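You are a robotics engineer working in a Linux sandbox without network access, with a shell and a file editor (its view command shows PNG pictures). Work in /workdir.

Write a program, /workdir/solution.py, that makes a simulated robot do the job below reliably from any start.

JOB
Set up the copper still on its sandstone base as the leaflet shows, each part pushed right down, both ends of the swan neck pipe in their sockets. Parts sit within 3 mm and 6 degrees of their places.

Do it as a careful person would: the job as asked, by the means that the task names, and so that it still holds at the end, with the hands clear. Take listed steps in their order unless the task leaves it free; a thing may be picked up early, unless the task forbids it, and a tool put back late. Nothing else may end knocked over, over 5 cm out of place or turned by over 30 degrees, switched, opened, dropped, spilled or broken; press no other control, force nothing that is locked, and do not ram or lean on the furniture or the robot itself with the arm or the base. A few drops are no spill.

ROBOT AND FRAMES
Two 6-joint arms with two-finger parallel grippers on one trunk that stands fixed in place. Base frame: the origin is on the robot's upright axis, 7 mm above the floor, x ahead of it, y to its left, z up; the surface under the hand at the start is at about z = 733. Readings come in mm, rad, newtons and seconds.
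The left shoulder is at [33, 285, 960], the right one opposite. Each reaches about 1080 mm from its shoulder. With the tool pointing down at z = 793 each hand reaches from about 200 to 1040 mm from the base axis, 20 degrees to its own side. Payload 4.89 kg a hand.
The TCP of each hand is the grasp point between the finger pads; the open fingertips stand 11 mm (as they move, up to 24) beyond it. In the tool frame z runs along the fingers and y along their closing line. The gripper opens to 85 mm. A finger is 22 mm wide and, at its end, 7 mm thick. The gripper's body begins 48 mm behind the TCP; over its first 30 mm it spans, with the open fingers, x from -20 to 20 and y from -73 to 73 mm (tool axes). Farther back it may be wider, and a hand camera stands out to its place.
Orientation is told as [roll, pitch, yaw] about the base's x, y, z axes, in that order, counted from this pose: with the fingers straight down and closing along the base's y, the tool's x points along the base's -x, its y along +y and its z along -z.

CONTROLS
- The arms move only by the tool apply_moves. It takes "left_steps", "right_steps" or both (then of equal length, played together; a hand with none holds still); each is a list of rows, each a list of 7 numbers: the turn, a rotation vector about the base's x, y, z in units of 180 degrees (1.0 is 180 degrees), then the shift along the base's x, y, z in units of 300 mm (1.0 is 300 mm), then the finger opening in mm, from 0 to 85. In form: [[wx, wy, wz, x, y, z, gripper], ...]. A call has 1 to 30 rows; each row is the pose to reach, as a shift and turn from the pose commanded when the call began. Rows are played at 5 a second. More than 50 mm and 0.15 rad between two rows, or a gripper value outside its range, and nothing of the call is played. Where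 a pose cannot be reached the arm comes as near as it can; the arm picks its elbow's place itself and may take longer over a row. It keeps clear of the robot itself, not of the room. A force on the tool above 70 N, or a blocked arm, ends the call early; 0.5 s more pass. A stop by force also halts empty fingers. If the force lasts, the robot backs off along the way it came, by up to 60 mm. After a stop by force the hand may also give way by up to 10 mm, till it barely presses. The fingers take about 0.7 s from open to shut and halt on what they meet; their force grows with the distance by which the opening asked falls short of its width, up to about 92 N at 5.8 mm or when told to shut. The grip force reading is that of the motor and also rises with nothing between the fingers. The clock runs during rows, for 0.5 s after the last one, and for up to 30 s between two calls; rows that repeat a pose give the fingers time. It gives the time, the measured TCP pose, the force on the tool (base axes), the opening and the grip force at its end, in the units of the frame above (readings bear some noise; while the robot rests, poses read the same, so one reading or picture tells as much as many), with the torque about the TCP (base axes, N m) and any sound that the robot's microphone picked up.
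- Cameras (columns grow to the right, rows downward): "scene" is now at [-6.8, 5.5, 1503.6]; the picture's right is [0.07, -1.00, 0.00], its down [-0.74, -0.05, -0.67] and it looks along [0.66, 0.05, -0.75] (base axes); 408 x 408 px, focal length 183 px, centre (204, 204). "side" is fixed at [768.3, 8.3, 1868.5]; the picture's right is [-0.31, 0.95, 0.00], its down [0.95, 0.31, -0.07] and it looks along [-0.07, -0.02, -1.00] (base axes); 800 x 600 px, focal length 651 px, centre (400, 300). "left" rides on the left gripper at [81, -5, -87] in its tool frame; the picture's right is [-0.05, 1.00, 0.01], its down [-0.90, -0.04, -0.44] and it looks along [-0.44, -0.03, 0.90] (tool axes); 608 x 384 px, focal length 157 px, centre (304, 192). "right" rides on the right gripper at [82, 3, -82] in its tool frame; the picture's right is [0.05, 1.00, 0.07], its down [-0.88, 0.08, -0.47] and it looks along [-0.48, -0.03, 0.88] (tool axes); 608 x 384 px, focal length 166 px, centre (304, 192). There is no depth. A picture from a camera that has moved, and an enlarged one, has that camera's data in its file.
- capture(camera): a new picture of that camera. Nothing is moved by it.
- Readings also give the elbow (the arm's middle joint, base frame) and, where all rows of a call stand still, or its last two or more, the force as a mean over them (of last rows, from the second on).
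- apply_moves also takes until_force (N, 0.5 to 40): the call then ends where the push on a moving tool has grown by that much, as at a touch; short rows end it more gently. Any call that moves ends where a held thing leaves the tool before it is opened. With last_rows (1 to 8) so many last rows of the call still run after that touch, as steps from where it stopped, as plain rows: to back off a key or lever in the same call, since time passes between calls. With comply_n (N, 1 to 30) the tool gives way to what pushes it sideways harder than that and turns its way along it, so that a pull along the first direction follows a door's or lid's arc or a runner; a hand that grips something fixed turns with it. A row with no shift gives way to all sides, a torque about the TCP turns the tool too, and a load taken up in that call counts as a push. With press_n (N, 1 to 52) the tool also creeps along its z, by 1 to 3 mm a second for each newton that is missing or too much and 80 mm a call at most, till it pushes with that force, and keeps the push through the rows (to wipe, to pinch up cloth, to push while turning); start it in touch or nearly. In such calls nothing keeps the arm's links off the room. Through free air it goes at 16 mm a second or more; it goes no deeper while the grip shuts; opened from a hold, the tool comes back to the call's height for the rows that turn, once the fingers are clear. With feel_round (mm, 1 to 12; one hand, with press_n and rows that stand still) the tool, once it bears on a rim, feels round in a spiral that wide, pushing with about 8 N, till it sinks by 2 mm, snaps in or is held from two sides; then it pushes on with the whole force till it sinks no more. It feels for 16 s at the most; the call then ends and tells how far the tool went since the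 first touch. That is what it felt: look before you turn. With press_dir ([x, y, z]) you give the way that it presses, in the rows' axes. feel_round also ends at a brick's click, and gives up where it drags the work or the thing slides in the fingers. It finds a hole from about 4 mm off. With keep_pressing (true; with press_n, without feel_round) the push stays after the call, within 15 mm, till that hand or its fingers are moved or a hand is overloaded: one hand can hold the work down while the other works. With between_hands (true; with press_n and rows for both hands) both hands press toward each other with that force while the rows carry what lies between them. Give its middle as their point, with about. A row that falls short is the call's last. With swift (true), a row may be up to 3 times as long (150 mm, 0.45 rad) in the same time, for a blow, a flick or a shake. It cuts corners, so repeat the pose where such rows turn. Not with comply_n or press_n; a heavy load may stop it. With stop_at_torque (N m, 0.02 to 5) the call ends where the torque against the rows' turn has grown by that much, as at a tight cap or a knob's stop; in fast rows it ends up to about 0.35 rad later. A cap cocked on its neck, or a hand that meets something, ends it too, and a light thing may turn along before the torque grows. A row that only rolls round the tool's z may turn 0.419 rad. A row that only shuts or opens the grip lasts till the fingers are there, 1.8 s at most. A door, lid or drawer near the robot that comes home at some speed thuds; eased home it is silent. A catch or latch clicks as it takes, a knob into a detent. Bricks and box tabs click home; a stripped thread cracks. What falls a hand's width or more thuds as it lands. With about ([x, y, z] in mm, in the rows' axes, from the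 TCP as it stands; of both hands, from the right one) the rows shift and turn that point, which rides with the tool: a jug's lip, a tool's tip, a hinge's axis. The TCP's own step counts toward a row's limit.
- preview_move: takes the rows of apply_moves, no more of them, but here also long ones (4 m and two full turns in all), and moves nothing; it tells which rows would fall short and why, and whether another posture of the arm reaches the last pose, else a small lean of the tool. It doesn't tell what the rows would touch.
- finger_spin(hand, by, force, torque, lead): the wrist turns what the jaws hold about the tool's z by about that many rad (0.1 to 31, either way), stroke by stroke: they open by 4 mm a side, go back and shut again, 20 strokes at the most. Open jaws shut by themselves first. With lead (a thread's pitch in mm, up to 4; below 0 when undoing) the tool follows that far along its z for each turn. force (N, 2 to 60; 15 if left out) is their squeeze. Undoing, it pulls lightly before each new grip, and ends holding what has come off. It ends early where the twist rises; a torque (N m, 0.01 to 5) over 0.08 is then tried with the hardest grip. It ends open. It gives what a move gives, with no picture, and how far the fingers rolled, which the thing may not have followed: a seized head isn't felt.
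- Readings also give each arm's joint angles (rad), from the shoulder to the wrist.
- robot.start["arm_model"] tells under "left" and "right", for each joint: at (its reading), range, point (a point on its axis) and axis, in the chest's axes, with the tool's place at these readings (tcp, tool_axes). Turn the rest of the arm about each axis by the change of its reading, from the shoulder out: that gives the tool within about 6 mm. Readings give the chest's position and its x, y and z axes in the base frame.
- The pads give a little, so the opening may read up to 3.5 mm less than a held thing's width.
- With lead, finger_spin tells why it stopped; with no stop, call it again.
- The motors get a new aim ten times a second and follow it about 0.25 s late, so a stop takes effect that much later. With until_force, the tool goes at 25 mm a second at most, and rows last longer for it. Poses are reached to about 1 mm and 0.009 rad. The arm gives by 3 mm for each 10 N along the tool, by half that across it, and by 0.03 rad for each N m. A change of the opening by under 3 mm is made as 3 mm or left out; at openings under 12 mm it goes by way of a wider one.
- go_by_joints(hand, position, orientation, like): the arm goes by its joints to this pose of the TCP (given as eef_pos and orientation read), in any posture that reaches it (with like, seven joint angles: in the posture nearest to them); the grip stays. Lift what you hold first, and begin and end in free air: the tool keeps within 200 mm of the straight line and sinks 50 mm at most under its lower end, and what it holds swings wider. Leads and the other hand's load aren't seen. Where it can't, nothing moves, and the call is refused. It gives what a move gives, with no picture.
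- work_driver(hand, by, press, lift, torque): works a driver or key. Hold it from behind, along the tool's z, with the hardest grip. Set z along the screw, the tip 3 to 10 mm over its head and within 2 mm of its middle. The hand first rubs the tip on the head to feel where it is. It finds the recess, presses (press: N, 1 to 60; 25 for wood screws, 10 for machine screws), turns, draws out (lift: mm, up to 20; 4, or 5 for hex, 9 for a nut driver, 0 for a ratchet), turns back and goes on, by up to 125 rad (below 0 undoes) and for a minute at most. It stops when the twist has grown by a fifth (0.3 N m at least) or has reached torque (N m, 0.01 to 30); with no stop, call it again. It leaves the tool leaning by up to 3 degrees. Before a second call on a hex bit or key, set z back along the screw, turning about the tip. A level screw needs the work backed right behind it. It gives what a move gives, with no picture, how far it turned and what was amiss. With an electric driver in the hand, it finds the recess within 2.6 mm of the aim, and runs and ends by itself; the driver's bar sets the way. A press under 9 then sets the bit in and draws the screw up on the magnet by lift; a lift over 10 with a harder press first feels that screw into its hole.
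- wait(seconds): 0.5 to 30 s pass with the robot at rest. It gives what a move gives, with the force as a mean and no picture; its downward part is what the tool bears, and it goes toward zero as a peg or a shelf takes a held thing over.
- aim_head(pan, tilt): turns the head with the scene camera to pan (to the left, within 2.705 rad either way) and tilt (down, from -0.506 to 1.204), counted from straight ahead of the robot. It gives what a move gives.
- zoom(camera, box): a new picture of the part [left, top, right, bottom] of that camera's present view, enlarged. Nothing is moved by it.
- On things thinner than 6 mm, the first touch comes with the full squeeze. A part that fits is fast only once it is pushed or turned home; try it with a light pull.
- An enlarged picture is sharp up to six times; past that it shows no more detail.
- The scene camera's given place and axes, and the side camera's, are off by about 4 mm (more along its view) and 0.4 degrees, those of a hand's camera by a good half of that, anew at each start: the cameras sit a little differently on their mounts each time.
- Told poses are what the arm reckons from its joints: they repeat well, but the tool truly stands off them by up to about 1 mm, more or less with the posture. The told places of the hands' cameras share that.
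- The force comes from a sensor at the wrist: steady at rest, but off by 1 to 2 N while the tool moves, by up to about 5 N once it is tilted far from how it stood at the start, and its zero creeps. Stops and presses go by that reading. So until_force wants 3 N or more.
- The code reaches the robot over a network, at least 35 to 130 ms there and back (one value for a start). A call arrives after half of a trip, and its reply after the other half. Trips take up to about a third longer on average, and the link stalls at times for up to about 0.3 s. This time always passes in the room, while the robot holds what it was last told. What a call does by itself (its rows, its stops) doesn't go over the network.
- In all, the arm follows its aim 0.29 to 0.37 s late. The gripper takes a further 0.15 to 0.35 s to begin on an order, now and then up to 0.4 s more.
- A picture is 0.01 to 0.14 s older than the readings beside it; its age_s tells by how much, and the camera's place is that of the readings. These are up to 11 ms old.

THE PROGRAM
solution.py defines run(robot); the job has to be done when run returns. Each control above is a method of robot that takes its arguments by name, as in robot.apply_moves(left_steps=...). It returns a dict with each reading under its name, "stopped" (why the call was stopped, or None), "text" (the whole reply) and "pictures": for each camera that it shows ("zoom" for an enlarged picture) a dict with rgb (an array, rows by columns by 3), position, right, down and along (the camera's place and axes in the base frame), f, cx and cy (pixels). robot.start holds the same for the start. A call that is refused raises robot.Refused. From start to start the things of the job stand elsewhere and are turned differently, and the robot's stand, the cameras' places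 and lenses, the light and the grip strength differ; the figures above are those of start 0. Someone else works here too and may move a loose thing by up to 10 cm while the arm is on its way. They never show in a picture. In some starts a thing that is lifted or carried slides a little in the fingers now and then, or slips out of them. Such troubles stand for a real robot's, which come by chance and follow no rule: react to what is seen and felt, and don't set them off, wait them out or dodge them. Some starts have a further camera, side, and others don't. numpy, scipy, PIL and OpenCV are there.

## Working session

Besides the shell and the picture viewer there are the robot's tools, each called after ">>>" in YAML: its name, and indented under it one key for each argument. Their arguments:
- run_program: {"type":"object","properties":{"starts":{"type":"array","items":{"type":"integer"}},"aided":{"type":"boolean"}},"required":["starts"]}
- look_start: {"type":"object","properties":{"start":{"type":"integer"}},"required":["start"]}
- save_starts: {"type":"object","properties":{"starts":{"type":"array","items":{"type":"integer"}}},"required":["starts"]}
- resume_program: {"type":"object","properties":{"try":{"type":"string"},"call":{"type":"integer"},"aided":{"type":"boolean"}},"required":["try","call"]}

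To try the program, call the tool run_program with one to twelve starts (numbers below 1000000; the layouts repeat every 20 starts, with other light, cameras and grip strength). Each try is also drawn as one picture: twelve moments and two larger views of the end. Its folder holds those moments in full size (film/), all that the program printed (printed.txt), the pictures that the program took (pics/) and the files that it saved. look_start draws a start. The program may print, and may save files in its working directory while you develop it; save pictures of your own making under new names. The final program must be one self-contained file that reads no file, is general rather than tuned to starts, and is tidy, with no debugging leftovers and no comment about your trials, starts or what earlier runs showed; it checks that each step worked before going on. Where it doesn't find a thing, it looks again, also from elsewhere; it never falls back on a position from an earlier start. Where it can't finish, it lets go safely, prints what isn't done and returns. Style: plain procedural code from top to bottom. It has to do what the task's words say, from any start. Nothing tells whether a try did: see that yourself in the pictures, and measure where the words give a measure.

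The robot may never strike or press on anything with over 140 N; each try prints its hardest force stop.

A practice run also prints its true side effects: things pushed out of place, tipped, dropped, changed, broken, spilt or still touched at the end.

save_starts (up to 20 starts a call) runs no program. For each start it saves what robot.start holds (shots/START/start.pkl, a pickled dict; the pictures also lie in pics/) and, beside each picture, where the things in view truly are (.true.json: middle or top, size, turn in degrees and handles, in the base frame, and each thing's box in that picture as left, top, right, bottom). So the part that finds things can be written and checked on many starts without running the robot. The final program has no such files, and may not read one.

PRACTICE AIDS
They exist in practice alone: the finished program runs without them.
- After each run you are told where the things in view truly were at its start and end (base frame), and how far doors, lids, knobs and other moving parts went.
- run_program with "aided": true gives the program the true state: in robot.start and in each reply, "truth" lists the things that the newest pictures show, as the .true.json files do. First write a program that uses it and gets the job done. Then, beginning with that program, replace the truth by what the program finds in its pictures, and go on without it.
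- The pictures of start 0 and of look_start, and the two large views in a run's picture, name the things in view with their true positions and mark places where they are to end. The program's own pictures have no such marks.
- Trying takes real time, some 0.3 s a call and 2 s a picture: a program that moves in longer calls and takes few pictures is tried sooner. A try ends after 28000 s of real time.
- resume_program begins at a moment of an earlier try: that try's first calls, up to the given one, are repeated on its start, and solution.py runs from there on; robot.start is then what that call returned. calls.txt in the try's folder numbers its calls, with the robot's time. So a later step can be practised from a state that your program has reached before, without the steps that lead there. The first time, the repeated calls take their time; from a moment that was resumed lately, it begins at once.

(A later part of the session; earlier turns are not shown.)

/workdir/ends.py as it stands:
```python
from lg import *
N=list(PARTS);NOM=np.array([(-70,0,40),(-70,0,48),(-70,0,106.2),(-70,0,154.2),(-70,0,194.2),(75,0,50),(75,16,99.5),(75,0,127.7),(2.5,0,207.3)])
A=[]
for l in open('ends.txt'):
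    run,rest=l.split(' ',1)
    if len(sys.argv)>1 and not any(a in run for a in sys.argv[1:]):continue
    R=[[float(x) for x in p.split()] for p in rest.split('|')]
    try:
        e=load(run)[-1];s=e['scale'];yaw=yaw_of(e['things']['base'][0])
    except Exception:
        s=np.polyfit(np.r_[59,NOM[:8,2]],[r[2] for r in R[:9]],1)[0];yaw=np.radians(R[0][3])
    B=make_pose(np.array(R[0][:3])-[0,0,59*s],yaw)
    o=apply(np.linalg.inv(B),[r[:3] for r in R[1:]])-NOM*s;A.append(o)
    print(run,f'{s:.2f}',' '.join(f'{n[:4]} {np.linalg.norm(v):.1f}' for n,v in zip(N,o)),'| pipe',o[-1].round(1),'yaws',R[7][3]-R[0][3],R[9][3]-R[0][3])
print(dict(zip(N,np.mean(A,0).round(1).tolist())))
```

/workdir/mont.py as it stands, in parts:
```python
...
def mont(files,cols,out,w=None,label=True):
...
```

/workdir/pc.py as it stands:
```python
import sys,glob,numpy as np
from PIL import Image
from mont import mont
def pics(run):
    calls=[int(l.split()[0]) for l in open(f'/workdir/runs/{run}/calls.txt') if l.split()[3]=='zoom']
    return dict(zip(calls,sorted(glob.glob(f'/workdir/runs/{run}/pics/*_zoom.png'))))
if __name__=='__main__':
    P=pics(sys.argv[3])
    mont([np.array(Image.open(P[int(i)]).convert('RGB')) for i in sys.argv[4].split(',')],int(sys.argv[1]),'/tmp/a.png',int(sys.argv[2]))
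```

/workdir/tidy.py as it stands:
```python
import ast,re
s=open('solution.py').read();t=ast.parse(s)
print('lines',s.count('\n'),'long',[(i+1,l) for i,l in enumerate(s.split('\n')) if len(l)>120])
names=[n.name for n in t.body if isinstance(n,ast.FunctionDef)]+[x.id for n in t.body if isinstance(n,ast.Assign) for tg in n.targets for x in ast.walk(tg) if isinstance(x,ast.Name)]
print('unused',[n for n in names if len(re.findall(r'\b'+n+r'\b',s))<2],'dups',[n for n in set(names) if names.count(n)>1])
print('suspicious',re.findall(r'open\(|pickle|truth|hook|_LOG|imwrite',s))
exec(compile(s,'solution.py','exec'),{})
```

>>> run_program:
  starts: [240,241,242,243,244,245,246,247,248,249]

```text
start 240: the program ran to its end; ended at 399 s after 235 calls; force stops 0; side effects: none; picture: runs/061_start240/film.png
truly, at the start (base frame, mm): sandstone still base middle [615.0, 51.0, 791.0], turned 13.0 degrees; brass spirit burner middle [683.0, 312.0, 753.0], turned -31.0 degrees; iron stove drum middle [677.0, -326.0, 761.0], turned 131.0 degrees; copper still pot middle [496.0, 308.0, 769.0], turned -66.0 degrees; brass herb column middle [837.0, 294.0, 753.0], turned 11.0 degrees; copper onion dome middle [752.0, -299.0, 762.0], turned -13.0 degrees; blue scent flask middle [845.0, 122.0, 763.0], turned 152.0 degrees; iron ring bracket middle [670.0, -196.0, 745.0], turned 115.0 degrees; copper cooler drum middle [841.0, -130.0, 776.0], turned -4.0 degrees; copper swan neck pipe middle [851.0, -318.0, 794.0], turned -82.0 degrees; pipe holder middle [851.0, -318.0, 771.0], turned -82.0 degrees; leaflet middle [1012.0, 261.0, 864.0], turned -86.0 degrees
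truly, at the end (base frame, mm): sandstone still base middle [615.0, 50.0, 791.0], turned 13.0 degrees; brass spirit burner middle [548.0, 35.0, 772.0], turned -64.0 degrees; iron stove drum middle [548.0, 35.0, 780.0], turned 169.0 degrees; copper still pot middle [548.0, 35.0, 837.0], turned -78.0 degrees; brass herb column middle [548.0, 36.0, 885.0], turned -13.0 degrees; copper onion dome middle [548.0, 36.0, 924.0], turned 21.0 degrees; blue scent flask middle [686.0, 68.0, 782.0], turned -48.0 degrees; iron ring bracket middle [683.0, 83.0, 831.0], turned 13.0 degrees; copper cooler drum middle [686.0, 68.0, 858.0], turned 16.0 degrees; copper swan neck pipe middle [617.0, 50.0, 937.0], turned 12.0 degrees
Trouble: the stove is not between the fingers.
The still is set up.

start 241: the program ran to its end; ended at 364 s after 225 calls; force stops 0; side effects: none; picture: runs/061_start241/film.png
truly, at the start (base frame, mm): sandstone still base middle [635.0, -2.0, 800.0], turned -76.0 degrees; brass spirit burner middle [554.0, -371.0, 763.0], turned -168.0 degrees; iron stove drum middle [561.0, 223.0, 771.0], turned -82.0 degrees; copper still pot middle [570.0, 414.0, 779.0], turned -95.0 degrees; brass herb column middle [780.0, 122.0, 763.0], turned -11.0 degrees; copper onion dome middle [843.0, -27.0, 772.0], turned 35.0 degrees; blue scent flask middle [478.0, 232.0, 773.0], turned -130.0 degrees; iron ring bracket middle [560.0, -249.0, 756.0], turned 87.0 degrees; copper cooler drum middle [510.0, -98.0, 785.0], turned -2.0 degrees; copper swan neck pipe middle [670.0, -301.0, 803.0], turned -103.0 degrees; pipe holder middle [670.0, -301.0, 781.0], turned -103.0 degrees
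truly, at the end (base frame, mm): sandstone still base middle [635.0, -2.0, 800.0], turned -76.0 degrees; brass spirit burner middle [619.0, 62.0, 782.0], turned -124.0 degrees; iron stove drum middle [620.0, 62.0, 790.0], turned -111.0 degrees; copper still pot middle [620.0, 62.0, 844.0], turned -129.0 degrees; brass herb column middle [620.0, 63.0, 890.0], turned -15.0 degrees; copper onion dome middle [620.0, 62.0, 927.0], turned 42.0 degrees; blue scent flask middle [653.0, -70.0, 792.0], turned 170.0 degrees; iron ring bracket middle [667.0, -67.0, 838.0], turned -76.0 degrees; copper cooler drum middle [652.0, -71.0, 865.0], turned 10.0 degrees; copper swan neck pipe middle [635.0, -5.0, 940.0], turned -77.0 degrees
The still is set up.

start 242: the program ran to its end; ended at 383 s after 226 calls; force stops 0; side effects: none; picture: runs/061_start242/film.png
truly, at the start (base frame, mm): sandstone still base middle [663.0, 31.0, 796.0], turned 166.0 degrees; brass spirit burner middle [454.0, -10.0, 754.0], turned -142.0 degrees; iron stove drum middle [793.0, 314.0, 762.0], turned 143.0 degrees; copper still pot middle [613.0, 486.0, 772.0], turned -59.0 degrees; brass herb column middle [411.0, 181.0, 754.0], turned -88.0 degrees; copper onion dome middle [674.0, -202.0, 763.0], turned -155.0 degrees; blue scent flask middle [525.0, 262.0, 764.0], turned 34.0 degrees; iron ring bracket middle [586.0, -363.0, 745.0], turned 35.0 degrees; copper cooler drum middle [459.0, -205.0, 779.0], turned 68.0 degrees; copper swan neck pipe middle [813.0, -240.0, 799.0], turned -98.0 degrees; pipe holder middle [813.0, -240.0, 774.0], turned -98.0 degrees; leaflet middle [980.0, 283.0, 867.0], turned -85.0 degrees
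truly, at the end (base frame, mm): sandstone still base middle [663.0, 31.0, 796.0], turned 166.0 degrees; brass spirit burner middle [735.0, 13.0, 775.0], turned -143.0 degrees; iron stove drum middle [735.0, 12.0, 784.0], turned 127.0 degrees; copper still pot middle [735.0, 12.0, 846.0], turned -105.0 degrees; brass herb column middle [735.0, 12.0, 897.0], turned -105.0 degrees; copper onion dome middle [735.0, 12.0, 940.0], turned -94.0 degrees; blue scent flask middle [586.0, 51.0, 786.0], turned -26.0 degrees; iron ring bracket middle [581.0, 34.0, 839.0], turned 166.0 degrees; copper cooler drum middle [585.0, 51.0, 869.0], turned 85.0 degrees; copper swan neck pipe middle [660.0, 33.0, 954.0], turned 164.0 degrees
The still is set up.

start 243: the program ran to its end; ended at 384 s after 242 calls; force stops 0; side effects: none; picture: runs/061_start243/film.png
truly, at the start (base frame, mm): sandstone still base middle [698.0, -29.0, 810.0], turned -95.0 degrees; brass spirit burner middle [826.0, -47.0, 769.0], turned 164.0 degrees; iron stove drum middle [686.0, -300.0, 777.0], turned -14.0 degrees; copper still pot middle [611.0, 262.0, 787.0], turned -85.0 degrees; brass herb column middle [596.0, 172.0, 769.0], turned -76.0 degrees; copper onion dome middle [856.0, 99.0, 778.0], turned -86.0 degrees; blue scent flask middle [463.0, -12.0, 779.0], turned -148.0 degrees; iron ring bracket middle [510.0, -150.0, 760.0], turned -7.0 degrees; copper cooler drum middle [503.0, -287.0, 794.0], turned -137.0 degrees; copper swan neck pipe middle [807.0, -337.0, 813.0], turned -111.0 degrees; pipe holder middle [807.0, -338.0, 788.0], turned -111.0 degrees
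truly, at the end (base frame, mm): sandstone still base middle [698.0, -29.0, 810.0], turned -95.0 degrees; brass spirit burner middle [705.0, 45.0, 790.0], turned 173.0 degrees; iron stove drum middle [704.0, 45.0, 798.0], turned 14.0 degrees; copper still pot middle [705.0, 45.0, 860.0], turned -104.0 degrees; brass herb column middle [705.0, 45.0, 911.0], turned -61.0 degrees; copper onion dome middle [705.0, 45.0, 953.0], turned -95.0 degrees; blue scent flask middle [691.0, -108.0, 801.0], turned 130.0 degrees; iron ring bracket middle [708.0, -110.0, 853.0], turned -95.0 degrees; copper cooler drum middle [690.0, -108.0, 883.0], turned -127.0 degrees; copper swan neck pipe middle [697.0, -32.0, 968.0], turned -97.0 degrees
Trouble: stopped in row 5 (left hand): the held thing left the tool; the commanded pose is now the measured one.
The still is set up.

start 244: the program ran to its end; ended at 355 s after 222 calls; force stops 0; side effects: none; picture: runs/061_start244/film.png
truly, at the start (base frame, mm): sandstone still base middle [674.0, 2.0, 793.0], turned -5.0 degrees; brass spirit burner middle [858.0, 279.0, 756.0], turned -122.0 degrees; iron stove drum middle [631.0, 324.0, 764.0], turned 5.0 degrees; copper still pot middle [535.0, 289.0, 772.0], turned 57.0 degrees; brass herb column middle [760.0, 249.0, 756.0], turned -160.0 degrees; copper onion dome middle [716.0, -174.0, 765.0], turned -1.0 degrees; blue scent flask middle [524.0, -291.0, 766.0], turned 146.0 degrees; iron ring bracket middle [962.0, -128.0, 749.0], turned 50.0 degrees; copper cooler drum middle [639.0, -241.0, 779.0], turned 119.0 degrees; copper swan neck pipe middle [786.0, -217.0, 796.0], turned -99.0 degrees; pipe holder middle [786.0, -217.0, 774.0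], turned -99.0 degrees; leaflet middle [1020.0, 184.0, 878.0], turned -98.0 degrees
truly, at the end (base frame, mm): sandstone still base middle [674.0, 2.0, 793.0], turned -5.0 degrees; brass spirit burner middle [609.0, 8.0, 775.0], turned -156.0 degrees; iron stove drum middle [610.0, 8.0, 783.0], turned -28.0 degrees; copper still pot middle [609.0, 8.0, 837.0], turned 18.0 degrees; brass herb column middle [609.0, 8.0, 882.0], turned -176.0 degrees; copper onion dome middle [609.0, 9.0, 920.0], turned 24.0 degrees; blue scent flask middle [744.0, -3.0, 785.0], turned -123.0 degrees; iron ring bracket middle [746.0, 12.0, 831.0], turned -5.0 degrees; copper cooler drum middle [744.0, -4.0, 857.0], turned 131.0 degrees; copper swan neck pipe middle [676.0, 2.0, 932.0], turned -6.0 degrees
The still is set up.

start 245: the program ran to its end; ended at 376 s after 223 calls; force stops 0; side effects: none; picture: runs/061_start245/film.png
truly, at the start (base frame, mm): sandstone still base middle [718.0, -103.0, 800.0], turned -82.0 degrees; brass spirit burner middle [782.0, 230.0, 762.0], turned 146.0 degrees; iron stove drum middle [881.0, -190.0, 770.0], turned -174.0 degrees; copper still pot middle [688.0, -455.0, 779.0], turned -26.0 degrees; brass herb column middle [807.0, 70.0, 762.0], turned -114.0 degrees; copper onion dome middle [499.0, 288.0, 771.0], turned -95.0 degrees; blue scent flask middle [576.0, -203.0, 772.0], turned 113.0 degrees; iron ring bracket middle [644.0, -368.0, 755.0], turned 174.0 degrees; copper cooler drum middle [576.0, 69.0, 785.0], turned -27.0 degrees; copper swan neck pipe middle [833.0, -383.0, 803.0], turned -50.0 degrees
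truly, at the end (base frame, mm): sandstone still base middle [720.0, -103.0, 800.0], turned -81.0 degrees; brass spirit burner middle [709.0, -37.0, 782.0], turned 112.0 degrees; iron stove drum middle [710.0, -37.0, 789.0], turned -159.0 degrees; copper still pot middle [711.0, -36.0, 845.0], turned 10.0 degrees; brass herb column middle [710.0, -36.0, 891.0], turned -126.0 degrees; copper onion dome middle [710.0, -36.0, 929.0], turned -132.0 degrees; blue scent flask middle [730.0, -174.0, 791.0], turned 69.0 degrees; iron ring bracket middle [745.0, -171.0, 838.0], turned -81.0 degrees; copper cooler drum middle [730.0, -174.0, 865.0], turned -50.0 degrees; copper swan neck pipe middle [719.0, -105.0, 942.0], turned -82.0 degrees
The still is set up.

start 246: the program ran to its end; ended at 426 s after 264 calls; force stops 0; side effects: none; picture: runs/061_start246/film.png
truly, at the start (base frame, mm): sandstone still base middle [784.0, -88.0, 812.0], turned -83.0 degrees; brass spirit burner middle [559.0, -83.0, 771.0], turned -1.0 degrees; iron stove drum middle [655.0, -238.0, 779.0], turned 30.0 degrees; copper still pot middle [610.0, -339.0, 789.0], turned 22.0 degrees; brass herb column middle [716.0, 177.0, 771.0], turned -103.0 degrees; copper onion dome middle [1015.0, -304.0, 780.0], turned -17.0 degrees; blue scent flask middle [622.0, 114.0, 781.0], turned -111.0 degrees; iron ring bracket middle [930.0, -139.0, 762.0], turned -41.0 degrees; copper cooler drum middle [917.0, 91.0, 796.0], turned -2.0 degrees; copper swan neck pipe middle [908.0, -358.0, 816.0], turned -70.0 degrees
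truly, at the end (base frame, mm): sandstone still base middle [784.0, -88.0, 812.0], turned -83.0 degrees; brass spirit burner middle [775.0, -13.0, 792.0], turned 26.0 degrees; iron stove drum middle [774.0, -14.0, 801.0], turned 84.0 degrees; copper still pot middle [774.0, -13.0, 863.0], turned 72.0 degrees; brass herb column middle [775.0, -13.0, 914.0], turned 166.0 degrees; copper onion dome middle [775.0, -13.0, 957.0], turned 21.0 degrees; blue scent flask middle [795.0, -168.0, 803.0], turned -14.0 degrees; iron ring bracket middle [811.0, -165.0, 856.0], turned -83.0 degrees; copper cooler drum middle [793.0, -168.0, 886.0], turned -19.0 degrees; copper swan neck pipe middle [783.0, -91.0, 971.0], turned -85.0 degrees
Trouble: the burner is not between the fingers.
Trouble: the dome sits 2.5 mm off its place.
The still is set up.

start 247: the program ran to its end; ended at 374 s after 235 calls; force stops 0; side effects: none; picture: runs/061_start247/film.png
truly, at the start (base frame, mm): sandstone still base middle [727.0, 101.0, 800.0], turned -92.0 degrees; brass spirit burner middle [612.0, 61.0, 759.0], turned 101.0 degrees; iron stove drum middle [675.0, 434.0, 768.0], turned 97.0 degrees; copper still pot middle [602.0, 315.0, 777.0], turned -163.0 degrees; brass herb column middle [778.0, -151.0, 759.0], turned 139.0 degrees; copper onion dome middle [893.0, 230.0, 769.0], turned 26.0 degrees; blue scent flask middle [534.0, -345.0, 770.0], turned 149.0 degrees; iron ring bracket middle [651.0, -192.0, 751.0], turned -138.0 degrees; copper cooler drum middle [772.0, 292.0, 784.0], turned 76.0 degrees; copper swan neck pipe middle [957.0, -152.0, 803.0], turned -117.0 degrees
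truly, at the end (base frame, mm): sandstone still base middle [727.0, 101.0, 800.0], turned -92.0 degrees; brass spirit burner middle [729.0, 174.0, 780.0], turned 114.0 degrees; iron stove drum middle [729.0, 175.0, 789.0], turned 81.0 degrees; copper still pot middle [729.0, 174.0, 849.0], turned 178.0 degrees; brass herb column middle [729.0, 174.0, 899.0], turned 157.0 degrees; copper onion dome middle [730.0, 174.0, 941.0], turned 25.0 degrees; blue scent flask middle [724.0, 24.0, 791.0], turned 114.0 degrees; iron ring bracket middle [741.0, 22.0, 842.0], turned -92.0 degrees; copper cooler drum middle [724.0, 23.0, 872.0], turned 15.0 degrees; copper swan neck pipe middle [726.0, 98.0, 955.0], turned -93.0 degrees
Trouble: the bracket is not between the fingers.
Trouble: the right hand fell short.
The still is set up.

start 248: the program ran to its end; ended at 350 s after 225 calls; force stops 0; side effects: none; picture: runs/061_start248/film.png
truly, at the start (base frame, mm): sandstone still base middle [605.0, -94.0, 792.0], turned 174.0 degrees; brass spirit burner middle [513.0, -445.0, 751.0], turned -179.0 degrees; iron stove drum middle [861.0, -179.0, 759.0], turned -37.0 degrees; copper still pot middle [549.0, 95.0, 769.0], turned 43.0 degrees; brass herb column middle [685.0, 98.0, 751.0], turned -114.0 degrees; copper onion dome middle [566.0, 220.0, 760.0], turned -179.0 degrees; blue scent flask middle [890.0, 233.0, 762.0], turned -138.0 degrees; iron ring bracket middle [514.0, -290.0, 743.0], turned -150.0 degrees; copper cooler drum middle [698.0, -265.0, 776.0], turned -112.0 degrees; copper swan neck pipe middle [851.0, -377.0, 795.0], turned -137.0 degrees
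truly, at the end (base frame, mm): sandstone still base middle [605.0, -94.0, 792.0], turned 174.0 degrees; brass spirit burner middle [677.0, -101.0, 772.0], turned -146.0 degrees; iron stove drum middle [677.0, -101.0, 780.0], turned -31.0 degrees; copper still pot middle [677.0, -102.0, 841.0], turned 25.0 degrees; brass herb column middle [677.0, -102.0, 891.0], turned -135.0 degrees; copper onion dome middle [677.0, -102.0, 933.0], turned 150.0 degrees; blue scent flask middle [527.0, -85.0, 782.0], turned 172.0 degrees; iron ring bracket middle [525.0, -103.0, 834.0], turned 174.0 degrees; copper cooler drum middle [527.0, -86.0, 863.0], turned -94.0 degrees; copper swan neck pipe middle [601.0, -93.0, 947.0], turned 173.0 degrees
The still is set up.

start 249: the program ran to its end; ended at 364 s after 222 calls; force stops 0; side effects: none; picture: runs/061_start249/film.png
truly, at the start (base frame, mm): sandstone still base middle [589.0, 243.0, 803.0], turned -121.0 degrees; brass spirit burner middle [828.0, 434.0, 764.0], turned 139.0 degrees; iron stove drum middle [611.0, -207.0, 772.0], turned 166.0 degrees; copper still pot middle [642.0, -42.0, 781.0], turned -152.0 degrees; brass herb column middle [813.0, 134.0, 764.0], turned 58.0 degrees; copper onion dome middle [730.0, 520.0, 773.0], turned 166.0 degrees; blue scent flask middle [866.0, -282.0, 774.0], turned -77.0 degrees; iron ring bracket middle [506.0, -8.0, 756.0], turned -77.0 degrees; copper cooler drum middle [814.0, 250.0, 788.0], turned -74.0 degrees; copper swan neck pipe middle [894.0, -113.0, 806.0], turned -88.0 degrees
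truly, at the end (base frame, mm): sandstone still base middle [590.0, 243.0, 803.0], turned -121.0 degrees; brass spirit burner middle [626.0, 302.0, 784.0], turned 124.0 degrees; iron stove drum middle [627.0, 302.0, 792.0], turned -158.0 degrees; copper still pot middle [627.0, 301.0, 850.0], turned -128.0 degrees; brass herb column middle [627.0, 301.0, 897.0], turned 75.0 degrees; copper onion dome middle [626.0, 301.0, 937.0], turned 153.0 degrees; blue scent flask middle [552.0, 180.0, 794.0], turned -147.0 degrees; iron ring bracket middle [565.0, 171.0, 843.0], turned -121.0 degrees; copper cooler drum middle [551.0, 179.0, 871.0], turned -88.0 degrees; copper swan neck pipe middle [588.0, 241.0, 950.0], turned -122.0 degrees
The still is set up.
```

```bash
cd /workdir && sed -i '/^061_/d' ends.txt && cat >> ends.txt <<'EOF'
061_240 615 50 791 13|548 35 772|548 35 780|548 35 837|548 36 885|548 36 924|686 68 782|683 83 831 13|686 68 858|617 50 937 12
061_241 635 -2 800 -76|619 62 782|620 62 790|620 62 844|620 63 890|620 62 927|653 -70 792|667 -67 838 -76|652 -71 865|635 -5 940 -77
061_242 663 31 796 166|735 13 775|735 12 784|735 12 846|735 12 897|735 12 940|586 51 786|581 34 839 166|585 51 869|660 33 954 164
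061_243 698 -29 810 -95|705 45 790|704 45 798|705 45 860|705 45 911|705 45 953|691 -108 801|708 -110 853 -95|690 -108 883|697 -32 968 -97
061_244 674 2 793 -5|609 8 775|610 8 783|609 8 837|609 8 882|609 9 920|744 -3 785|746 12 831 -5|744 -4 857|676 2 932 -6
061_245 720 -103 800 -81|709 -37 782|710 -37 789|711 -36 845|710 -36 891|710 -36 929|730 -174 791|745 -171 838 -81|730 -174 865|719 -105 942 -82
061_246 784 -88 812 -83|775 -13 792|774 -14 801|774 -13 863|775 -13 914|775 -13 957|795 -168 803|811 -165 856 -83|793 -168 886|783 -91 971 -85
061_247 727 101 800 -92|729 174 780|729 175 789|729 174 849|729 174 899|730 174 941|724 24 791|741 22 842 -92|724 23 872|726 98 955 -93
061_248 605 -94 792 174|677 -101 772|677 -101 780|677 -102 841|677 -102 891|677 -102 933|527 -85 782|525 -103 834 174|527 -86 863|601 -93 947 173
061_249 590 243 803 -121|626 302 784|627 302 792|627 301 850|627 301 897|626 301 937|552 180 794|565 171 843 -121|551 179 871|588 241 950 -122
EOF
python3 ends.py 061_; md5sum solution.py solution_v11_final.py; python3 tidy.py; python3 - <<'EOF'
from pc import *
ims=[]
for s in range(240,250):
    P=pics(f'061_start{s}');k=sorted(P)
    ims+=[np.array(Image.open(P[i]).convert('RGB')) for i in (k[-3],k[-1])]
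mont(ims,4,'/tmp/final.png',440)
EOF
```

```text
061_240 0.99 burn 0.6 stov 0.6 pot 0.7 colu 1.5 dome 1.5 flas 1.7 brac 1.1 cool 1.8 pipe 0.7 | pipe [-0.5 -0.4 -0.1] yaws 0.0 -1.0
061_241 0.94 burn 0.2 stov 1.0 pot 1.0 colu 1.6 dome 0.9 flas 1.1 brac 0.4 cool 0.7 pipe 1.1 | pipe [ 0.6 -0.7  0.6] yaws 0.0 -1.0
061_242 1.07 burn 0.9 stov 1.1 pot 1.1 colu 1.2 dome 1.1 flas 1.0 brac 0.4 cool 0.8 pipe 1.4 | pipe [ 0.7 -1.2 -0.3] yaws 0.0 -2.0
061_243 1.06 burn 0.6 stov 0.6 pot 0.6 colu 0.6 dome 0.6 flas 0.5 brac 0.5 cool 1.1 pipe 1.3 | pipe [ 0.4 -0.7  1. ] yaws 0.0 -2.0
061_244 0.94 burn 0.5 stov 1.4 pot 0.4 colu 0.4 dome 1.4 flas 1.2 brac 1.4 cool 0.3 pipe 0.4 | pipe [-0.3  0.2  0.2] yaws 0.0 -1.0
061_245 0.96 burn 0.6 stov 0.7 pot 1.7 colu 1.1 dome 1.1 flas 1.3 brac 1.5 cool 1.4 pipe 1.5 | pipe [-0.6 -1.3  0.3] yaws 0.0 -1.0
061_246 1.07 burn 0.8 stov 1.2 pot 1.3 colu 0.8 dome 0.9 flas 1.4 brac 0.9 cool 1.1 pipe 1.5 | pipe [ 0.2 -1.4  0.5] yaws 0.0 -2.0
061_247 1.04 burn 0.6 stov 1.4 pot 0.6 colu 0.6 dome 0.5 flas 1.1 brac 0.4 cool 0.5 pipe 1.2 | pipe [ 0.4 -0.9  0.6] yaws 0.0 -1.0
061_248 1.04 burn 1.0 stov 1.1 pot 0.8 colu 0.9 dome 0.8 flas 1.0 brac 0.7 cool 0.8 pipe 1.6 | pipe [ 1.5 -0.6  0.2] yaws 0.0 -1.0
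061_249 0.99 burn 0.6 stov 1.4 pot 2.0 colu 2.0 dome 1.5 flas 0.8 brac 0.4 cool 0.8 pipe 0.7 | pipe [ 0.3 -0.7  0. ] yaws 0.0 -1.0
{'burner': [0.1, 0.0, -0.1], 'stove': [0.1, 0.2, -0.0], 'pot': [0.0, 0.6, -0.1], 'column': [-0.1, 0.7, -0.0], 'dome': [0.1, 0.8, 0.0], 'flask': [-0.2, 0.2, 0.1], 'bracket': [0.1, 0.2, -0.1], 'cooler': [0.2, -0.3, -0.1], 'pipe': [0.3, -0.8, 0.3]}
f609423a25a3aa238a9f64367eddba80  solution.py
f609423a25a3aa238a9f64367eddba80  solution_v11_final.py
lines 1756 long []
unused ['run'] dups []
suspicious []
```

View /tmp/final.png

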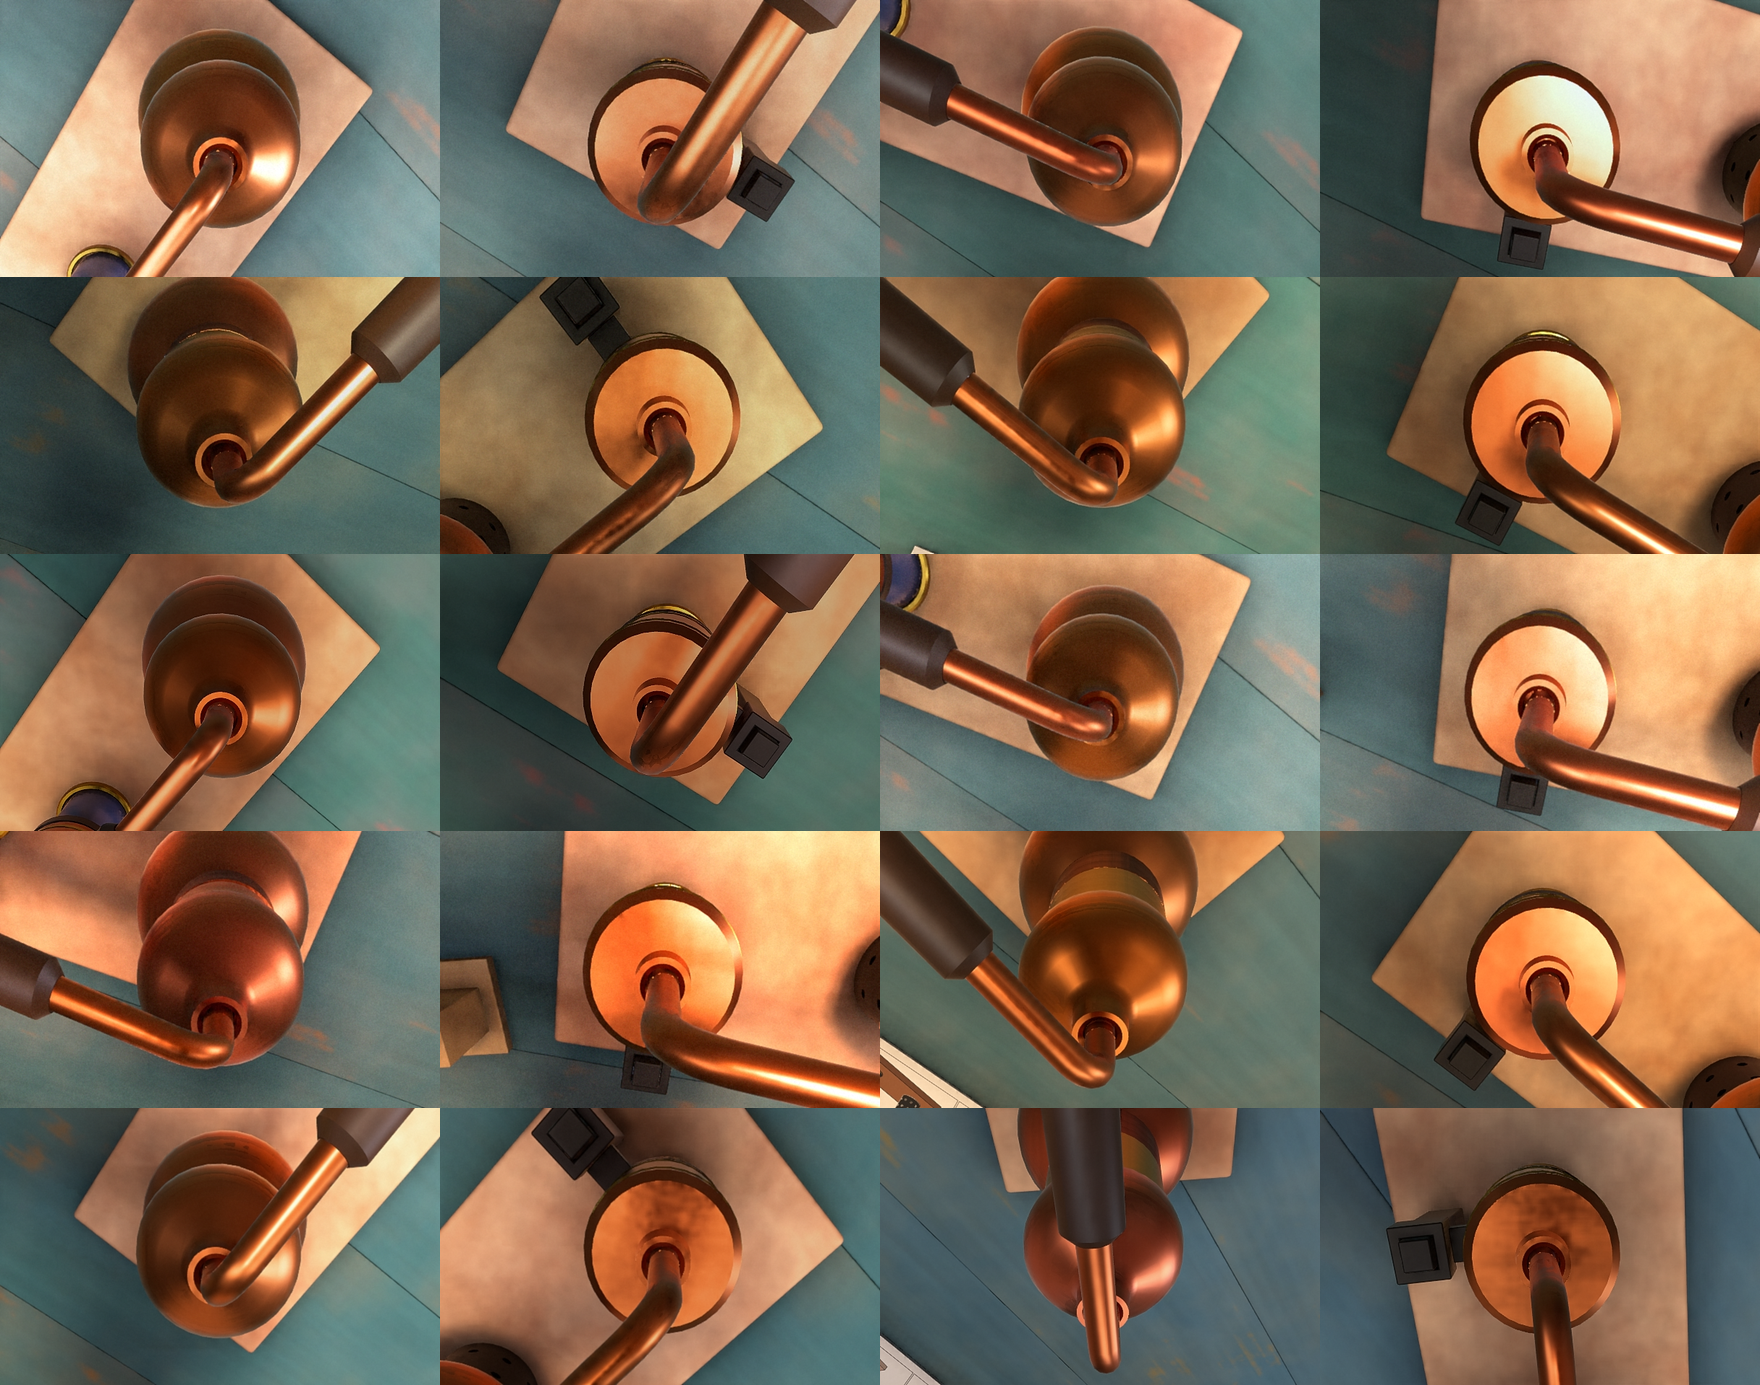

